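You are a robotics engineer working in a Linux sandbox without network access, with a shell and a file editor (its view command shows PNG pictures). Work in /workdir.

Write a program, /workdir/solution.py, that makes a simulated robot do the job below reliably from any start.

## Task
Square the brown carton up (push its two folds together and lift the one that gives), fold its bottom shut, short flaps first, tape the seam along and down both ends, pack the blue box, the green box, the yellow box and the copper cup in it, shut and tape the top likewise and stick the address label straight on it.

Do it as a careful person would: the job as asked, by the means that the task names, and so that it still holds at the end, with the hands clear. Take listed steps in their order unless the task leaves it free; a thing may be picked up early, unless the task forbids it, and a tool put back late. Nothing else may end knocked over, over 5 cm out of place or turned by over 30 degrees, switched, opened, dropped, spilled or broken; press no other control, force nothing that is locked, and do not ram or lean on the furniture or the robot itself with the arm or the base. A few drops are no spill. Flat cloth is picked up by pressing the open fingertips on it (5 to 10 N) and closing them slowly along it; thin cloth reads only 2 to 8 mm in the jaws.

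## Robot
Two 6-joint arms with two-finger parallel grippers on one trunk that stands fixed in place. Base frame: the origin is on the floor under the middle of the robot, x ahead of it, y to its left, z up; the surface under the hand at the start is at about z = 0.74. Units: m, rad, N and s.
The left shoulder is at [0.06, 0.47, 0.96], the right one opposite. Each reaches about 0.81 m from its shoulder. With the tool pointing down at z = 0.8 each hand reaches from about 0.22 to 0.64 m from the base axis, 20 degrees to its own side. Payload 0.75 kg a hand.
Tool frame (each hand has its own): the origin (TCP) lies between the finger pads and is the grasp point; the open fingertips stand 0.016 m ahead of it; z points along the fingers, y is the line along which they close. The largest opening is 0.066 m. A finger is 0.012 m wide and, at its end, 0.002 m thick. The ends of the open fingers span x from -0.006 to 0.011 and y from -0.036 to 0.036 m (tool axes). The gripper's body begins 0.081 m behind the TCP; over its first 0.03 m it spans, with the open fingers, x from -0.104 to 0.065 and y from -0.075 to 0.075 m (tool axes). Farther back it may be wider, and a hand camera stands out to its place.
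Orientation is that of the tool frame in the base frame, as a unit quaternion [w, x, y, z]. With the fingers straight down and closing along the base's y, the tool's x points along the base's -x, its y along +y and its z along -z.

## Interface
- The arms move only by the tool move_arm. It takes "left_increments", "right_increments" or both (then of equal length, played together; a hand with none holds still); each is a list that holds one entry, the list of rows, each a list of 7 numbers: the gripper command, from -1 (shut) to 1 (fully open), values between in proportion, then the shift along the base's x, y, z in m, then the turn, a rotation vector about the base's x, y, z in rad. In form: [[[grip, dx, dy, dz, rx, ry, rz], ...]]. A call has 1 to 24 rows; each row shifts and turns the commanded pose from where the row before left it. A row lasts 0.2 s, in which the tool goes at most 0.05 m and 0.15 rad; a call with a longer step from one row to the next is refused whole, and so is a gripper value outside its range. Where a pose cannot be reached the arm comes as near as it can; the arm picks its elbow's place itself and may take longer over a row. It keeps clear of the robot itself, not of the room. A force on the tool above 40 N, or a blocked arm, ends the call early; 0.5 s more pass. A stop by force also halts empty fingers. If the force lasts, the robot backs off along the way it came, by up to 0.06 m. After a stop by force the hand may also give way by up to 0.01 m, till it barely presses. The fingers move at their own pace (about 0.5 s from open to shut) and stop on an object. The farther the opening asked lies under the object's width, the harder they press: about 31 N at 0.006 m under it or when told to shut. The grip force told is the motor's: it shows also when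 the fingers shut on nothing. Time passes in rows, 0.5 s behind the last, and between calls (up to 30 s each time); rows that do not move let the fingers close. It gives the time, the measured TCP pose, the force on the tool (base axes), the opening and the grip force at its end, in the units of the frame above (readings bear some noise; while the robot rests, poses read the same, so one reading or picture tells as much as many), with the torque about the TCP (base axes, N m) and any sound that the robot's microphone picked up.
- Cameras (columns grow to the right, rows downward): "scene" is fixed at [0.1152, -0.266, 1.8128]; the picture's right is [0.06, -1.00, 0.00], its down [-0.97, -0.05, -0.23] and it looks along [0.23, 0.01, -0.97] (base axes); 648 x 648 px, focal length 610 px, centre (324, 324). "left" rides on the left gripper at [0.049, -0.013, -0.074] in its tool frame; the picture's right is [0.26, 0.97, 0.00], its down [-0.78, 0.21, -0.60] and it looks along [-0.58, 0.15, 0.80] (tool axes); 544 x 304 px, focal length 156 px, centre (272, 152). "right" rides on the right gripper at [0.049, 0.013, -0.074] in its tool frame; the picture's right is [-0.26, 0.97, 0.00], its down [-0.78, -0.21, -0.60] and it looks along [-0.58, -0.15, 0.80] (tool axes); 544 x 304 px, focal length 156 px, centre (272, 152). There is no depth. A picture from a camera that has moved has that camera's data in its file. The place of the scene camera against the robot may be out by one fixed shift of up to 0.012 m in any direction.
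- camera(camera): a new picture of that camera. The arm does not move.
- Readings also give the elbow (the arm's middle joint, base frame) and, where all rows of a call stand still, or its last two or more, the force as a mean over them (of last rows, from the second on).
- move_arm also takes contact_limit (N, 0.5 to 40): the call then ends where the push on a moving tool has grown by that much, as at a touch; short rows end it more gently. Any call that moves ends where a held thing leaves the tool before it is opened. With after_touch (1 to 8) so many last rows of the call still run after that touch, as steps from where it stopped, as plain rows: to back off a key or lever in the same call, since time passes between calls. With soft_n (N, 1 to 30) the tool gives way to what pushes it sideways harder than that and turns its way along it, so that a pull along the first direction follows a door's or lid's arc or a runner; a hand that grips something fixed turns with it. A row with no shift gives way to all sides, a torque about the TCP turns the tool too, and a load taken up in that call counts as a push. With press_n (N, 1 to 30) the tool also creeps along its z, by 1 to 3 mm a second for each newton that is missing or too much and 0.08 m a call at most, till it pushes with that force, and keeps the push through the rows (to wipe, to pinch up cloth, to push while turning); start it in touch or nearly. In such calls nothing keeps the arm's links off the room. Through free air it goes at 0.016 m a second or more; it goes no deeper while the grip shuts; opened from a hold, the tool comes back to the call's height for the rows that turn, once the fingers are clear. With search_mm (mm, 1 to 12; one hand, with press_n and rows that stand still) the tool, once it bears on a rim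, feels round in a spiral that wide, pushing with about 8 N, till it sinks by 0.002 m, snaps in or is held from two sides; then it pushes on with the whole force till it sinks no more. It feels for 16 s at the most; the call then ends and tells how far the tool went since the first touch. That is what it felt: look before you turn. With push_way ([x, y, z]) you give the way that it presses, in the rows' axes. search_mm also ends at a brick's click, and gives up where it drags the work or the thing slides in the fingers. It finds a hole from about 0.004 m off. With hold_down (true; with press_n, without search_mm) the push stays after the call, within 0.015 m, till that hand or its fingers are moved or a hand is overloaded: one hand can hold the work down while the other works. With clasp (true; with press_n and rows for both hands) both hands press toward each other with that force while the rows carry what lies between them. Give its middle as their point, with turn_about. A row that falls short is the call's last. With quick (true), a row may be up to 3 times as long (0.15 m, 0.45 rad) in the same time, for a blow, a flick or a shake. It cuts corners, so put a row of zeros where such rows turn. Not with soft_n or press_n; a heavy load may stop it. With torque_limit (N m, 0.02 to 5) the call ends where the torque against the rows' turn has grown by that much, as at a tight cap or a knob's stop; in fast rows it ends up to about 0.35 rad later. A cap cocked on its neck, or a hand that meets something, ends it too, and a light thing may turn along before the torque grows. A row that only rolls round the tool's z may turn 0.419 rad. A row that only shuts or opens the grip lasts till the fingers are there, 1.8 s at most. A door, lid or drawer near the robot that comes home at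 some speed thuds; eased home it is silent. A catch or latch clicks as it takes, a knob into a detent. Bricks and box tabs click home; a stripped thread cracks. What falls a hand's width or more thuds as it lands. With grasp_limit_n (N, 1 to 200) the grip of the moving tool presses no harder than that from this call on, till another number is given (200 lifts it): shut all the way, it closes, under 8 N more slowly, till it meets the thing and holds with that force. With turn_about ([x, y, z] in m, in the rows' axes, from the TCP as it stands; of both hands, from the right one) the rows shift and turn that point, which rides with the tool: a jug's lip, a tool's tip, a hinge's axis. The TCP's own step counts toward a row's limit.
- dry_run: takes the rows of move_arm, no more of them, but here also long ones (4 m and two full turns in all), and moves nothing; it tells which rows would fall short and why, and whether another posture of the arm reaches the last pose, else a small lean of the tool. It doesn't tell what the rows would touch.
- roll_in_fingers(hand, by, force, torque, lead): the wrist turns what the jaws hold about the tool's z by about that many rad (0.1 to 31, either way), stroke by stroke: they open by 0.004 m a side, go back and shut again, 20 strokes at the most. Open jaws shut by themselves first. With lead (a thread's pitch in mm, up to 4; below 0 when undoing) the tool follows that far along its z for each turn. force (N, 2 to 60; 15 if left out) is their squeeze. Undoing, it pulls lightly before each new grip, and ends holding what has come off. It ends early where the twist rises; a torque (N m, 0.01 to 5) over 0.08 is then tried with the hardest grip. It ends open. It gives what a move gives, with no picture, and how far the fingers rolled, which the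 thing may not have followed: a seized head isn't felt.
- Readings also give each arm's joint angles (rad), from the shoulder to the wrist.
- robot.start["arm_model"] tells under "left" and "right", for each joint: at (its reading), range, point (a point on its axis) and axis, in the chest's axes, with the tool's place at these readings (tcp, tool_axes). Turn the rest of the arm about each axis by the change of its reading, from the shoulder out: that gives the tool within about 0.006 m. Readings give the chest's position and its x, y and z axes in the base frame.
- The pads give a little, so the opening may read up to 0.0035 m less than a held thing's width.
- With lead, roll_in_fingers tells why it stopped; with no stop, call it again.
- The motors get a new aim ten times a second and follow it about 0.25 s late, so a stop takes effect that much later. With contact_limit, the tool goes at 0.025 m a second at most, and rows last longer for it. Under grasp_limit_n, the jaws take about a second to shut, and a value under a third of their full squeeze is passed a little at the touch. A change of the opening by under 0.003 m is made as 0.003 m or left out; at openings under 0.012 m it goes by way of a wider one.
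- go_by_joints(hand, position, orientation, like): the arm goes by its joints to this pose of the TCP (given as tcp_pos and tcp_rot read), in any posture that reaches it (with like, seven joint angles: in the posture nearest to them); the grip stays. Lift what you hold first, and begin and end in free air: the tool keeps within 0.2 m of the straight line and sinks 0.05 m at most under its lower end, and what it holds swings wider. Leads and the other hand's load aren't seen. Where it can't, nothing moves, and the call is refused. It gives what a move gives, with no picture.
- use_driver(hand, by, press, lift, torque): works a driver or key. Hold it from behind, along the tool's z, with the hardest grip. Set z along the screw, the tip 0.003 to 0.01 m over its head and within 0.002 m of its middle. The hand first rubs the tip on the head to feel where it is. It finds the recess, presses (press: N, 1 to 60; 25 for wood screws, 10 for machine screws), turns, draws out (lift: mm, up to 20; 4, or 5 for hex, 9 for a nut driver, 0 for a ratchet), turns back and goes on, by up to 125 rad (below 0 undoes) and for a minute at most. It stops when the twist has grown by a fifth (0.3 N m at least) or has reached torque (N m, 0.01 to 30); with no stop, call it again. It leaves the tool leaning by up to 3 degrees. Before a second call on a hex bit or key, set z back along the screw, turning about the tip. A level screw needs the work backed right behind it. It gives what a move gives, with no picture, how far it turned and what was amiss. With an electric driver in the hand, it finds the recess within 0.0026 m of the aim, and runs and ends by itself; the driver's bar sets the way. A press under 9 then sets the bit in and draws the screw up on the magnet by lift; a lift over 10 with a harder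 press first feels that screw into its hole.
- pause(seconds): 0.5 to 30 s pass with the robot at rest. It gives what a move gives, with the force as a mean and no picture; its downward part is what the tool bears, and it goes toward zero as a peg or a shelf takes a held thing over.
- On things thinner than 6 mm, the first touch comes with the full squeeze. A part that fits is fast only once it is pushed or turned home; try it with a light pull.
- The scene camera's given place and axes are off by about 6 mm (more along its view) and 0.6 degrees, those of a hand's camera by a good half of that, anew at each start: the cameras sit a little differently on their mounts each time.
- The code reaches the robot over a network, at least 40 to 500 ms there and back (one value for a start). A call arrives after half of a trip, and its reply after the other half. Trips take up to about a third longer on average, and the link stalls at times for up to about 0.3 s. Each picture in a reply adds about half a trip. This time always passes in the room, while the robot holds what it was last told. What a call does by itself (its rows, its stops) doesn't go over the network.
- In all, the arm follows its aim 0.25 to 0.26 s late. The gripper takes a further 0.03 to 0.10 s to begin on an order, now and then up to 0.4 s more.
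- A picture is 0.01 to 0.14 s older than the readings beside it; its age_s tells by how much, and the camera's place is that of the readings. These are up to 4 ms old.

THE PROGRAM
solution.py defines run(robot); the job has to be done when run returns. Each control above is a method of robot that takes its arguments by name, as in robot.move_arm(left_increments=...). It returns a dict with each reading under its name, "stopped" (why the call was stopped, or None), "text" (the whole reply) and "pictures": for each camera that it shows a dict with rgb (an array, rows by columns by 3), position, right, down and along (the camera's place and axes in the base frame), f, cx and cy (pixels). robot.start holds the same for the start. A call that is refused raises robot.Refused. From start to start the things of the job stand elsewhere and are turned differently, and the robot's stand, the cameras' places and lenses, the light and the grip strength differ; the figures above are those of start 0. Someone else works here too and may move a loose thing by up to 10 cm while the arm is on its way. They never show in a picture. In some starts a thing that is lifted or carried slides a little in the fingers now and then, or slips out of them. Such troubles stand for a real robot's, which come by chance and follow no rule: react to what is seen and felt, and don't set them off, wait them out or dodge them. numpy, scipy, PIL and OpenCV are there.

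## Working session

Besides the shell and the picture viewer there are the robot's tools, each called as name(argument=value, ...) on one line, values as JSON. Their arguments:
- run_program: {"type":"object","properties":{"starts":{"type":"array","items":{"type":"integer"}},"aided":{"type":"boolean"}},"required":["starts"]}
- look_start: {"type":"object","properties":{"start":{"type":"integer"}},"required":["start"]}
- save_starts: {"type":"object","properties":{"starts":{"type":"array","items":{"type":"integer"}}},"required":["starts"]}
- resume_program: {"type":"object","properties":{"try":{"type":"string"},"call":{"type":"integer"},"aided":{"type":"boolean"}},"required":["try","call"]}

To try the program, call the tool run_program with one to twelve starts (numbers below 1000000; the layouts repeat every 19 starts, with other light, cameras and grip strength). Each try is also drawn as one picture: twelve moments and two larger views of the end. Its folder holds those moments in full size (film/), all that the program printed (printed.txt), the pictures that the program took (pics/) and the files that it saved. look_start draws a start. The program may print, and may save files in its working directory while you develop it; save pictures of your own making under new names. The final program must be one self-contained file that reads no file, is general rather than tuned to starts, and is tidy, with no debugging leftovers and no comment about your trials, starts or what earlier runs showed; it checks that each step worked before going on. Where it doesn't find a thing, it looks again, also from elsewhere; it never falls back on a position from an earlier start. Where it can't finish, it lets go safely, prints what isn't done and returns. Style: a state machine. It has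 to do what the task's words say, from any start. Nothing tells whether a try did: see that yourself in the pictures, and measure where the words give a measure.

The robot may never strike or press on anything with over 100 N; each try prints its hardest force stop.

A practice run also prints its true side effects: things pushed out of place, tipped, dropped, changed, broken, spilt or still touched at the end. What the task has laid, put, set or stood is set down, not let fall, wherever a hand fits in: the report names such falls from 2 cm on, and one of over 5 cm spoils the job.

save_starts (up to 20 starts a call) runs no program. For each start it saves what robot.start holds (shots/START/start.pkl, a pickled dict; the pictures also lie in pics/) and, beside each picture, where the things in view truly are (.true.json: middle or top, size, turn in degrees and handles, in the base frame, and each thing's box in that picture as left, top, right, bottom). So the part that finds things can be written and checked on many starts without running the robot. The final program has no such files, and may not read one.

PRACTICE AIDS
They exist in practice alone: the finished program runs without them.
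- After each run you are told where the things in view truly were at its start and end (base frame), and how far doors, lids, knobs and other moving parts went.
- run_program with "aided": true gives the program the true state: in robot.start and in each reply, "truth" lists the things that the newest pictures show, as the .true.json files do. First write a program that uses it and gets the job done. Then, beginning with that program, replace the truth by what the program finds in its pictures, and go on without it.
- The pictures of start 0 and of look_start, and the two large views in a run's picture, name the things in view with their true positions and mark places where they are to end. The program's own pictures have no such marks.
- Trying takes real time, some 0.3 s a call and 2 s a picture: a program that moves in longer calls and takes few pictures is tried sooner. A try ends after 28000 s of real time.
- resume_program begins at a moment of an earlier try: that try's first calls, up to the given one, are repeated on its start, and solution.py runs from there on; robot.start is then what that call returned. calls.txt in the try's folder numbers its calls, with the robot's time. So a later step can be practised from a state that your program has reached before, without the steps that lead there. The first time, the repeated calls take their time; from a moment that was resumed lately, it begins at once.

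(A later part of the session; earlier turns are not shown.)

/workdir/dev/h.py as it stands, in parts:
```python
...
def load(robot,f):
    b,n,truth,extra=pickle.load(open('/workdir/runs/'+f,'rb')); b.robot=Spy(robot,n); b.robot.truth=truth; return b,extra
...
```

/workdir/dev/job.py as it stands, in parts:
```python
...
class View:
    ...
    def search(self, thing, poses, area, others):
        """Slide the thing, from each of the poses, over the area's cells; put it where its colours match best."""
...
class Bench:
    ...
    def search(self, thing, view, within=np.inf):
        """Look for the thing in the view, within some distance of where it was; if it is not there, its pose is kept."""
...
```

View /workdir/view/a.png

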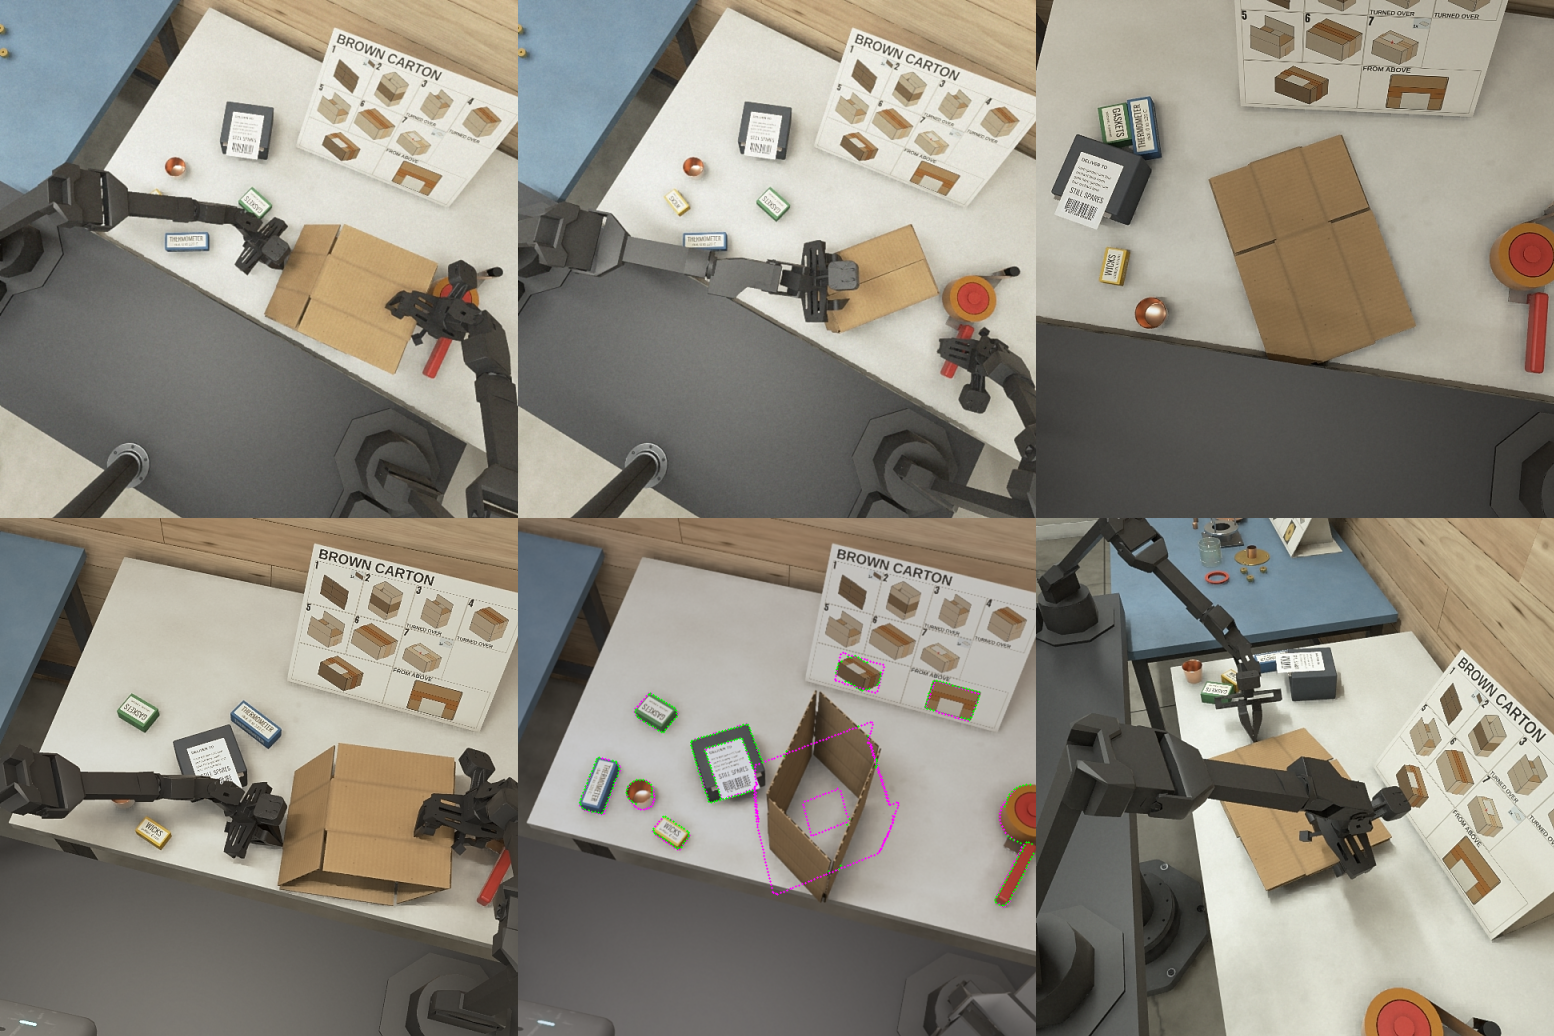

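```bash
cd /workdir
cat src/55_items.py src/60_turning.py; sed -n '/^91 square/,/^436/p' runs/127_start73/log.txt | grep '>' | cut -c1-40 | tr '\n' ';'
```

```text
# ---------------------------------------------------------------- picking and placing

# Items that are in the way go to the left; from one arm to the other they go by way of the middle.
STORE, HANDOVER = vec(0.34, 0.27, 0), vec(0.36, 0.04, 0)
ITEM_SPACING = 0.036
WORK_AREA = (planar(0.45, -0.25, 0), vec(0.3, 0.25, 0.05))


def azimuths(item):
    return rad(np.arange(0, 360, 20)) if item.round else (0, math.pi)


def any_grips(item):
    """Tool poses in the item's frame that take it by its middle, and their costs."""
    grips, costs = [], []
    askew = rad([(0, 0)] if item.round else [(0, 0), (10, 0), (-10, 0), (0, 15), (0, -15), (0, 25), (0, -25)])
    for azimuth, tilt, (roll, skew), flip in itertools.product(azimuths(item), rad([0, 15, 30, 45, 55]), askew, (0, math.pi)):
        if 2 * item.half[1] / math.cos(skew) + 0.012 * abs(skew) > FULL_OPENING - 0.01:
            continue
        way = heading(azimuth)
        height = max(item.half[2] - 0.02, 0.008 + 0.007 * math.sin(tilt) + 0.03 * abs(roll) - item.half[2])
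        grip = tips_at(way * 0.008 * math.sin(tilt) + Z * height, turn(way * roll) @ leaning(way, tilt) @ turn(Z * flip))
        grips.append(planar(0, 0, skew, 0) @ grip)
        costs.append(0.3 * tilt + 2 * abs(roll) + 1.2 * abs(skew))
    return np.array(grips), np.array(costs)


def as_held(item, grip):
    """A box that is taken askew turns square between the closing fingers."""
    return grip if item.round else planar(0, 0, -wrap(bearing(grip[:3, 1]) - SQUARE, math.pi), 0) @ grip


def open_for(item):
    return min(2 * item.half[1] + 0.024, FULL_OPENING)


def descents(down):
    """For each tool pose, the path that comes down to it."""
    above = down.copy()
    above[:, :3, 3] += Z * 0.05 - down[:, :3, 2] * 0.02
    return np.stack([above, down], 1)


def load_balls(item, grip):
    """The item as balls in the frame of the tool that holds it."""
    radius = np.linalg.norm(item.half[1:])
    centres = np.linspace(-1, 1, 3)[:, None] * X * max(item.half[0] - radius / 2, 0)
    return np.column_stack([apply(np.linalg.inv(grip), centres), np.full(3, radius)])


def check_hold(arm, item):
    if abs(arm.width - 2 * item.half[1]) > 0.008:
        raise Setback(f"the {item.name} is not between the fingers")


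def take(bench, arm, item, grip, way):
    """Go over the item, look at it once more, grip it and lift it."""
    body, solids = bench.body, bench.solids(item)
    bench.park(body.other(arm))
    choice = arm.choose(descents(item.T @ grip[None]), 0, solids, open_for(item), (way,))
    if choice is None:
        raise Setback(f"the {item.name} is out of reach")
    body.reach(arm, choice, open_for(item), solids + item.boxes())
    bench.look_closely(arm, item)
    down = item.T @ grip
    body.go({arm: moved(down, Z * 0.026 - down[:3, 2] * 0.005)}, fix=2, within=0.0015)
    body.go({arm: down}, pace=0.01, fix=2, within=0.0015)
    body.grip(arm, 0)
    check_hold(arm, item)
    arm.held = item, as_held(item, grip)
    arm.load = load_balls(*arm.held)
    body.go({arm: moved(down, Z * 0.06)}, pace=0.015, fix=1, within=0.005)
    check_hold(arm, item)


def set_down(body, arm, item, down):
    """Lower the held item to the tool pose down and open the fingers."""
    check_hold(arm, item)
    body.move({arm: moved(down, Z * 0.006)}, pace=0.01, fix=2, within=0.0015)
    body.move({arm: down}, pace=0.003, fix=1, within=0.0015)
    arm.load, arm.held = NO_LOAD, None
    body.grip(arm, min(2 * item.half[1] + 0.012, FULL_OPENING))


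def free_places(bench, item, near, zone=()):
    """Poses for the item with room all round it, the nearest to a point first."""
    solids = bench.solids(item) + zone
    spots = bench.spots[solids.distance(bench.spots + Z * 0.01) > item.half[1] + ITEM_SPACING]
    for x, y, _ in sorted(spots, key=lambda spot: np.linalg.norm(flat(spot - near))):
        for yaw in rad([0, 60, 120, 30, 90, 150] if not item.round else [0, 90]):
            T = item.at(x, y, yaw)
            if solids.gap([(T, item.half)]) > ITEM_SPACING:
                yield T
                yield T @ pose(R=turn(Z * math.pi))


def plan_transfer(bench, item, goals):
    """The arm, the grip and the way down with which the item gets to the first of the goals that it can."""
    solids, (grips, costs) = bench.solids(item), any_grips(item)
    worth = {(arm, way): arm.rate(descents(item.T @ grips), solids, open_for(item), (way,))[0] - costs
             for way in (False, True) for arm in bench.body.arms}
    held = np.array([as_held(item, grip) for grip in grips])
    for goal in itertools.islice(goals, 400 * any(np.isfinite(scores).any() for scores in worth.values())):
        for (arm, way), scores in worth.items():
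            able = np.flatnonzero(np.isfinite(scores) & (scores > scores.max() - 0.3))
            choice = len(able) and arm.choose(descents(goal @ held[able]), scores.max() - scores[able], solids, open_for(item), (way,))
            if choice and choice.score > 0.5:
                return arm, grips[able[choice.index]], choice
    return None


def deliver(bench, arm, choice):
    body, (item, grip) = bench.body, arm.held
    body.travel(arm, choice.joints[0], bench.solids(item), gently=True)
    item.T = choice.poses[1] @ np.linalg.inv(grip)
    set_down(body, arm, item, choice.poses[1])
    body.go({arm: choice.poses[0]}, fix=1, within=0.005)


def let_go(bench, arm, keep=False):
    """Get the hand clear. An item that it holds is set down at a free place; with keep, the fingers stay shut."""
    body = bench.body
    body.rebase(arm)
    if arm.held and abs(arm.width - 2 * arm.held[0].half[1]) > 0.008:
        arm.held = None
    if not keep and not arm.held:
        arm.load = NO_LOAD
        body.grip(arm, min(arm.width + 0.012, FULL_OPENING))
    if np.abs(arm.read_joints - HOME).max() > 0.2:
        body.back_off(arm)
    if arm.held:
        item, grip = arm.held
        choice = next(filter(None, (arm.choose(descents(T @ grip[None]), 0, bench.solids(item), open_for(item), (arm.flipped,))
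                                    for T in free_places(bench, item, item.T[:3, 3]))), None)
        if choice is None:
            raise Setback(f"there is no place for the {item.name}")
        deliver(bench, arm, choice)


def transfer(bench, item, goals):
    """Carry the item to one of the goals, or else nearer to where both arms can get at it; False if it cannot be moved."""
    def from_handover(T):
        return np.linalg.norm(flat(T[:3, 3] - HANDOVER))

    nearer = (T for T in free_places(bench, item, HANDOVER) if from_handover(T) < from_handover(item.T) - 0.03)
    plan = plan_transfer(bench, item, goals) or plan_transfer(bench, item, nearer)
    if plan:
        arm, grip, choice = plan
        take(bench, arm, item, grip, choice.joints[0, 4] < 0)
        deliver(bench, arm, choice)
    return bool(plan)


def store_one(bench, items, zone):
    """Move one of the items to the side, out of the zone; False if none of them can be moved."""
    return any(transfer(bench, item, free_places(bench, item, STORE, zone)) for item in sorted(items, key=lambda item: -item.T[1, 3]))


def slide_path(thing, goal):
    return [thing.T, *between(thing.T, goal, steps(thing.T, goal, 0.03, 0.15))]


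def slide(bench, arm, thing, goal, opening=FULL_OPENING):
    """Press the open fingertips on the thing's upper side and draw it to the goal; False if the arm cannot."""
    body, paths, costs = bench.body, [], []
    for azimuth, tilt in itertools.product(rad(np.arange(0, 360, 15)), rad([0, 20, 40, 55])):
        R = leaning(heading(azimuth), tilt)
        grip = np.linalg.inv(thing.T) @ tips_at(apply(thing.T, thing.top) + Z * 0.006 * math.sin(tilt), R)
        if thing is bench.carton or abs(grip[1, 1]) * opening / 2 < thing.half[1] - 0.007:
            path = [T @ grip for T in slide_path(thing, goal)]
            paths.append([moved(path[0], Z * 0.05), *path, moved(path[-1], Z * 0.05)])
            costs.append(0.3 * tilt)
    choice = arm.choose(paths, np.array(costs), bench.solids(thing), opening) if paths else None
    if choice is None:
        return False
    bench.park(body.other(arm))
    body.reach(arm, choice, opening, bench.solids())
    bench.confirm(thing)
    body.go({arm: moved(choice.poses[1], Z * 0.003)}, pace=0.01, fix=2, within=0.0015)
    body.press(arm, -Z, 9, choice.poses[2:-1], pace=0.008)
    for _ in range(2):
        body.press(arm, -Z, 9, [choice.poses[-2]], wait=1, pace=0.008)
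    thing.T = goal
    body.go({arm: moved(arm.aim, Z * (choice.poses[-1] - arm.aim)[2, 3])}, fix=1, within=0.005)
    return True


def within_reach(bench, item):
    """Whether a hand could take the item, were the other loose things out of its way."""
    solids, (grips, costs) = bench.solids(bench.carton, *bench.items), any_grips(item)
    return item.round or any(arm.choose(descents(item.T @ grips), costs, solids, open_for(item)) for arm in bench.body.arms)


def draw_nearer(bench, item):
    """Slide a box that cannot be gripped to where it can; False if there is no such way."""
    solids, (grips, costs) = bench.solids(item), any_grips(item)
    for far, way, spin in itertools.product((0.03, 0.06, 0.09), rad([180, 210, 150, 240, 120]), rad([0, -30, 30, -60, 60])):
        goal = moved(item.T @ pose(R=turn(Z * spin)), heading(way) * far)
        if solids.gap([(T, item.half) for T in slide_path(item, goal)[1:]]) > 0.006:
            for arm in bench.body.arms:
                choice = arm.choose(descents(goal @ grips), costs, solids, open_for(item))
                if choice and choice.score > 0.6 and slide(bench, arm, item, goal, 0.045):
                    return True
    return False


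def make_room(bench, item, zone):
    """For an item that no hand can get at: move a neighbour away, or else the item itself."""
    around = [(item.T, item.half + 0.03)]
    neighbours = [other for other in bench.items if other is not item and Solids(around).gap(other.boxes()) < 0.03]
    if not store_one(bench, neighbours, zone + around) and (item.round or not draw_nearer(bench, item)):
        raise Setback(f"there is no way to move the {item.name}")


def items_in(bench, zone):
    return [item for item in bench.items if Solids(zone).gap(item.boxes()) < 0.014]


def clear_one(bench, zone):
    """Take a step towards having no item in the zone; False if there is none."""
    inside = items_in(bench, zone)
    if inside and not store_one(bench, inside, zone):
        make_room(bench, inside[0], zone)
    return bool(inside)
# ---------------------------------------------------------------- moving and turning the carton

CLASP_OPENING, CLASP_SQUEEZE = 0.04, 0.011
PINCH_OPENING = 0.05


def carton_path(carton, goal, held, hop, late=0.0):
    """Poses of the carton, led by its point held, to the goal. If it is to rest on another face there, the edge
    between the two faces is drawn to its last place while that point rises over it; then it rolls over this edge.
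    The share late of the drawing is left for the roll."""
    start = carton.T
    down, new_down = -start[2, :3], -goal[2, :3]
    rolls = abs(down @ new_down) < 0.5
    edge, axis, peak = held, X, 0.0
    if rolls:
        points = corners(carton.shape())
        edge, axis = sum(d * (points @ d).max() for d in (down, new_down)), goal[:3, :3] @ np.cross(new_down, down)
        peak = math.atan2((edge - held) @ new_down, (edge - held) @ down)
    first, last, yaw = apply(start, edge), apply(goal, edge), wrap(bearing(start[:3, 0]) - bearing(goal[:3, 0]))

    def rolled(angle):
        return swung(goal, last, axis * (angle - math.pi / 2)) if rolls else goal

    path = [start]
    for part in np.linspace(0, 1, 2 + int(max(peak / 0.18, abs(yaw) / 0.25, np.linalg.norm(last - first) / 0.04))):
        to_go = 1 - part ** (2 if rolls else 1)
        path.append(moved(swung(rolled(peak * part), last, Z * yaw * to_go), flat(first - last) * (late + (1 - late) * to_go) + Z * hop))
    if rolls:
        path += [moved(rolled(peak + (math.pi / 2 - peak) * part), flat(first - last) * late * (1 - part) + Z * (hop + (0.003 - hop) * part))
                 for part in (0.25, 0.5, 0.75, 1)]
    return np.array(path + [goal])


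def clear_path(carton, path, solids):
    """Least distance between the carton, all along the path, and the solids."""
    return solids.gap([box for T in path[1:] for box in placed(T, carton.shape())])


def flap_grips(arm, carton, flap):
    """Tool poses in the carton's frame that pinch the edge of the long flap with this frame, and their costs."""
    own, grips, costs = Solids(carton.shape()), [], []
    for slant, place, flip in itertools.product(rad(np.arange(-60, 61, 15)), (-0.07, -0.035, 0, 0.035, 0.07), (1, -1)):
        grips.append(flap @ pose((place, 0, FLAP - 0.01), axes(-Z * math.cos(slant) + X * math.sin(slant), y=flip * Y)))
        costs.append(0.15 * abs(slant) + 3 * abs(place))
    free = arm.hand_gap(np.array(grips), own, PINCH_OPENING) > 0.008
    return np.array(grips)[free], np.array(costs)[free]


def plan_pinch(arm, carton, goal, solids):
    """How one hand takes a long flap and leads the carton to the goal, and the carton's path; None if it cannot.
    To be stood up, it is taken by its upper flap, which bends outwards under the load."""
    lying, end, plans = carton.way in (ON_FRONT, ON_BACK), carton.upper_end, []
    for side in [int(np.sign(carton.T[2, 1]))] if lying else [1, -1]:
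        path = carton_path(carton, goal, LONG_HINGE * vec(0, side, end), 0.01 if lying else 0.002)
        if clear_path(carton, path, solids) > 0.004:
            flap = carton.flap(True, end, side) @ pose(R=turn(X * end * rad(-12) * lying))
            grips, costs = flap_grips(arm, carton, flap)
            away = pose(flap[:3, 2] * 0.04)
            choice = arm.choose(np.concatenate([[path[0] @ away], path, [goal @ away]])[None] @ grips[:, None], costs, solids, PINCH_OPENING)
            plans += [(choice, path)] if choice else []
    return max(plans, key=lambda plan: plan[0].score, default=None)


def pinch_and_lead(bench, arm, choice, goal):
    body = bench.body
    body.reach(arm, choice, PINCH_OPENING, bench.solids())
    bench.confirm(bench.carton)
    body.go({arm: choice.poses[1]}, pace=0.012, fix=2, within=0.0015)
    body.grip(arm, 0)
    if arm.width < 0.0008:
        raise Setback("the flap is not between the fingers")
    for T in choice.poses[2:-1]:
        body.go({arm: T}, pace=0.015, fix=1, within=0.002)
    bench.carton.T = goal
    body.grip(arm, PINCH_OPENING)
    body.go({arm: choice.poses[-1]}, fix=1, within=0.005)


def plan_clasp(arm, carton, path, held, solids):
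    """How the fingertips of one hand press on an end wall, at the height of the point held, all along the carton's path."""
    own, paths, costs = Solids(carton.shape()), [], []
    wall = carton.wall(False, np.sign(carton.T[1, 0] * arm.shoulder[1]))
    out = wall[:3, 1]
    for slant, round_, flip in itertools.product(rad([10, 20, 30, 40]), rad(np.arange(0, 360, 15)), (1, -1)):
        across = turn(out * round_) @ Z
        R = axes(-out * math.cos(slant) + across * math.sin(slant), y=flip * np.cross(out, across))
        grip = pose(apply(wall, Y * CARD / 2) + held - R @ vec(0.011 if R[:, 0] @ out < 0 else -0.006, 0, 0.016), R)
        if arm.hand_gap(grip, own, CLASP_OPENING) > 0.006:
            apart = moved(grip, out * 0.025)
            paths.append(np.concatenate([[path[0] @ apart], path @ grip, [path[-1] @ apart]]))
            costs.append(0.6 * slant)
    return arm.choose(paths, np.array(costs), solids, CLASP_OPENING)


def clasp_and_lead(bench, plan, goal):
    body = bench.body

    def axis(i):
        return unit(plan[body.left].poses[i, :3, 3] - plan[body.right].poses[i, :3, 3])

    def hands(i, gap):
        return {arm: moved(choice.poses[i], -arm.sign * gap * axis(i)) for arm, choice in plan.items()}

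    for arm, choice in plan.items():
        body.reach(arm, choice, CLASP_OPENING, bench.solids())
    bench.confirm(bench.carton)
    body.go(hands(1, 0.012), fix=1)
    body.go(hands(1, 0.003), pace=0.005, fix=1, within=0.0015)
    for i in range(1, len(plan[body.left].poses) - 1):
        body.go(hands(i, -CLASP_SQUEEZE), pace=0.008, fix=1, within=0.002, loose=axis(i))
    bench.carton.T = goal
    body.go(hands(-2, 0.008), pace=0.005)
    body.go(hands(-1, 0.005), pace=0.01, fix=1, within=0.004)


def swept(carton, path, plan):
    """The boxes that the carton and the arms take up on their way."""
    return ([box for T in path for box in placed(T, carton.shape())]
            + [box for arm, choice in plan.items() for q in choice.joints for box in arm.boxes(q)])


def lay_on_side(bench):
    """Roll the carton, between both hands, from its legs onto a long wall, with its open end towards the robot."""
    body, carton, solids = bench.body, bench.carton, bench.solids(bench.carton, *bench.items)
    now, goals, best = bearing(carton.T[:3, 0]), [], (0, None)
    for x, y, yaw in itertools.product(np.arange(0.33, 0.5, 0.02), np.arange(-0.26, -0.11, 0.03), rad([-45, -55, -65, -75, -88])):
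        both = [resting(x, y, now + wrap(yaw - now, math.pi), way) for way in (ON_FRONT, ON_BACK)]
        goals.append(max(both, key=lambda T: T[0, 2]))
    goals.sort(key=lambda T: np.linalg.norm(T[:2, 3] - carton.T[:2, 3]) + 0.1 * abs(wrap(bearing(T[:3, 0]) - now)))
    for late, goal in itertools.product((0, 0.3, 0.55), goals):
        if best[0] > (0.3 if late else 0.6):
            break
        held = goal[2, :3] * 0.035
        path, lying = carton_path(carton, goal, held, 0.006, late), carton.as_if(goal)
        room = clear_path(carton, path, solids)
        if room < 0.004 or corners(lying.boxes())[:, 0].min() < bench.near_edge - 0.03:
            continue
        plan = {body.left: plan_clasp(body.left, carton, path, held, solids)}
        if least_score(plan.values()) > best[0]:
            plan[body.right] = plan_clasp(body.right, carton, path, held, solids)
        score = min(least_score(plan.values()), room / 0.02)
        if score > best[0] and any(plan_pinch(body.right, lying, T, solids) for T in standing_near(lying, UPRIGHT)):
            best = (score, (path, plan))
    if best[1] is None:
        raise Setback("there is no room to turn the carton over")
    path, plan = best[1]
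    if not clear_one(bench, swept(carton, path, plan)):
        clasp_and_lead(bench, plan, path[-1])


def standing_near(carton, way):
    """Poses near by in which the lying carton could be stood up."""
    x, y = carton.T[:2, 3]
    return [resting(x + dx, y + dy, bearing(carton.T[:3, 0]) + spin, way)
            for dx, dy, spin in itertools.product((-0.03, 0, -0.06, 0.03, 0.06), (0, -0.04, 0.04), rad([0, 20, -20])) if x + dx > 0.33]


def best_places(bench, way, yaws, worth):
    """Poses in which the carton could rest that way with its seam at the yaws (degrees), and their worth.
    The best come first: those that are near and amid other good ones."""
    carton, solids = bench.carton, bench.solids(bench.carton, *bench.items)
    now = bearing(carton.T[:3, 0])
    spans = np.arange(max(0.32, bench.near_edge + 0.08), 0.5, 0.02), np.arange(-0.3, -0.05, 0.02), rad(yaws)
    poses = [resting(x, y, now + wrap(yaw - now, math.pi), way) for x, y, yaw in itertools.product(*spans)]
    scores = np.array([max(worth(carton.as_if(T), solids), 0) if solids.gap(placed(T, carton.shape())) > 0.012 else 0 for T in poses])
    around = uniform_filter(scores.reshape([len(span) for span in spans]), 3, mode=("constant", "constant", "nearest")).ravel()
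    rank = np.minimum(scores, around) - np.array([np.linalg.norm(T[:2, 3] - carton.T[:2, 3]) for T in poses]) / 2
    return [(scores[i], poses[i]) for i in np.argsort(-rank) if scores[i] > 0]


def bring(bench, way, yaws, worth):
    """True if the carton rests that way where worth(carton, solids) is good enough; if not, take a step towards that."""
    body, carton, solids = bench.body, bench.carton, bench.solids(bench.carton, *bench.items)
    present = worth(carton, solids) if carton.way == way else -np.inf
    if present > 0.45:
        return True
    if {carton.way, way} == {BOTTOM_UP, UPRIGHT}:
        lay_on_side(bench)
        return False
    anywhere = [(0, T) for T in standing_near(carton, way) if carton.way != way]
    for score, goal in best_places(bench, way, yaws, worth) + anywhere:
        if present > max(score - 0.2, 0):
            return True
        if carton.shut:
            if slide(bench, body.right, carton, goal):
                return False
            continue
        for arm in (body.right, body.left):
            plan = plan_pinch(arm, carton, goal, solids)
            if plan and plan[0].score > 0.3:
                choice, path = plan
                if not clear_one(bench, swept(carton, path, {arm: choice})):
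                    pinch_and_lead(bench, arm, choice, goal)
                return False
    raise Setback("the carton cannot be brought to a place to work at")
  > 92 take left copper cup;  > 120 take left yellow box;  > 149 slide right blue box;  > 171 take right blue box;  > 202 take left blue box;  > 233 slide right carton;  > 251 raise_walls;  > 332 take left yellow box;  > 359 slide right carton;  > 379 raise_walls;
```

```bash
cd /workdir; cat > tools/moved.py <<'E'
"""moved.py run... : which true poses changed between checkpoints"""
import sys,glob,pickle,re; sys.path.insert(0,'/workdir/dev')
from job import *
for run in sys.argv[1:]:
    prev={}; out=[]
    for n in sorted(int(m.group(1)) for f in glob.glob(f'/workdir/runs/{run}*/ck_*.pkl') for m in [re.search(r'ck_(\d+)\.pkl',f)] if m):
        T=pickle.load(open(glob.glob(f'/workdir/runs/{run}*/ck_{n}.pkl')[0],'rb'))[2]; ch=[]
        for k,t in T.items():
            if k in('label feeder','blue box','green box','yellow box','copper cup','red tape gun','brown carton','leaflet'):
                p=np.array(t['centre'][:2])
                if k not in prev or np.linalg.norm(p-prev[k])>.004: ch.append(f"{k[:4]}({p[0]*1000:.0f},{p[1]*1000:.0f};{t['yaw']:.0f})"); prev[k]=p
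        if ch: out.append(f'{n}:'+' '.join(ch))
    print(run,' | '.join(out))
E
tools/py tools/moved.py 127_start73 127_start63 127_start64; sed -n '/^251/,/^379/p;' runs/127_start73/log.txt | grep seen | cut -c1-120;  grep seen runs/127_start73/log.txt | sed -n 7,11p | cut -c1-120
```

```text
127_start73 0:blue(597,-31;-68) gree(387,153;134) yell(431,-36;-155) copp(341,11;-29) labe(603,135;-88) | 91:red (489,-661;13) leaf(797,-327;-83) brow(535,-236;-99) | 116:copp(337,281;-36) | 144:yell(444,281;178) | 166:blue(529,-33;-110) | 197:blue(367,39;-180) | 229:blue(553,281;-180) | 247:brow(441,-190;-85) | 329:gree(388,191;153) brow(468,32;-99) | 355:yell(434,234;-59) labe(620,178;-99) | 375:brow(457,-111;-79) | 436:brow(465,-111;-81) | 498:brow(465,-106;-81) | 540:brow(339,-88;-78) | 613:brow(321,-272;-45) | 687:red (521,-651;17) | 699:red (339,-596;149)
127_start63 0:brow(404,-76;-85) blue(508,161;-2) gree(279,96;-139) yell(394,172;152) copp(222,193;-90) labe(426,305;-93) | 88:red (375,-423;1) leaf(725,-80;-82) | 112:yell(293,277;-1) | 140:gree(559,276;180) | 159:brow(373,-74;-93) | 242:brow(425,143;-105) blue(544,274;19) gree(543,324;-160) | 266:brow(465,-24;-142) | 286:brow(437,-15;-152) leaf(734,-86;-84) | 312:brow(432,3;-160)
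127_start64 0:brow(378,-188;-98) blue(615,-47;-94) gree(524,226;71) yell(277,112;-110) copp(335,193;165) labe(435,39;-56) | 99:red (445,-554;-18) leaf(771,-272;-93) | 139:blue(559,-21;-116) | 211:brow(363,-226;-86) | 245:blue(314,-29;151) | 277:blue(337,281;-180) | 321:brow(362,-193;-88) | 356:brow(352,-222;-80) | 432:brow(365,-236;-72) | 503:brow(376,-263;-72) | 546:brow(267,-246;-93) | 572:brow(277,-201;-53) | 612:brow(327,-223;-9)
    251 seen C(440,-192) y-86 r90 a2/178 s0,0,0,0 l0,0,0,0 [] err cart(-1,-2;-1)
    332 seen C(468,30) y-99 r90 a20/160 s0,0,0,0 l-0,-3,4,-3 [] err cart(-0,-2;0)
    359 seen C(468,29) y-99 r90 a20/160 s0,0,0,0 l-0,-3,4,-3 [] err cart(-0,-3;0)
    379 seen C(457,-114) y-79 r90 a3/178 s0,0,0,0 l-0,-3,4,-3 [] err cart(0,-3;-0)
    442 seen C(465,-114) y-82 r90 a14/13 s0,0,0,0 l-0,-3,4,-3 [] err cart(0,-3;-1)
```

```bash
cd /workdir; wc -l src/*.py
```

```text
    13 src/00_head.py
   126 src/10_geometry.py
   225 src/20_arm.py
   168 src/30_body.py
   242 src/40_things.py
   210 src/45_seeing.py
   224 src/50_bench.py
   224 src/55_items.py
   156 src/58_squaring.py
   195 src/60_turning.py
    87 src/62_flaps.py
   261 src/65_taping.py
    80 src/70_packing.py
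   112 src/80_label.py
   204 src/90_job.py
  2527 total
```

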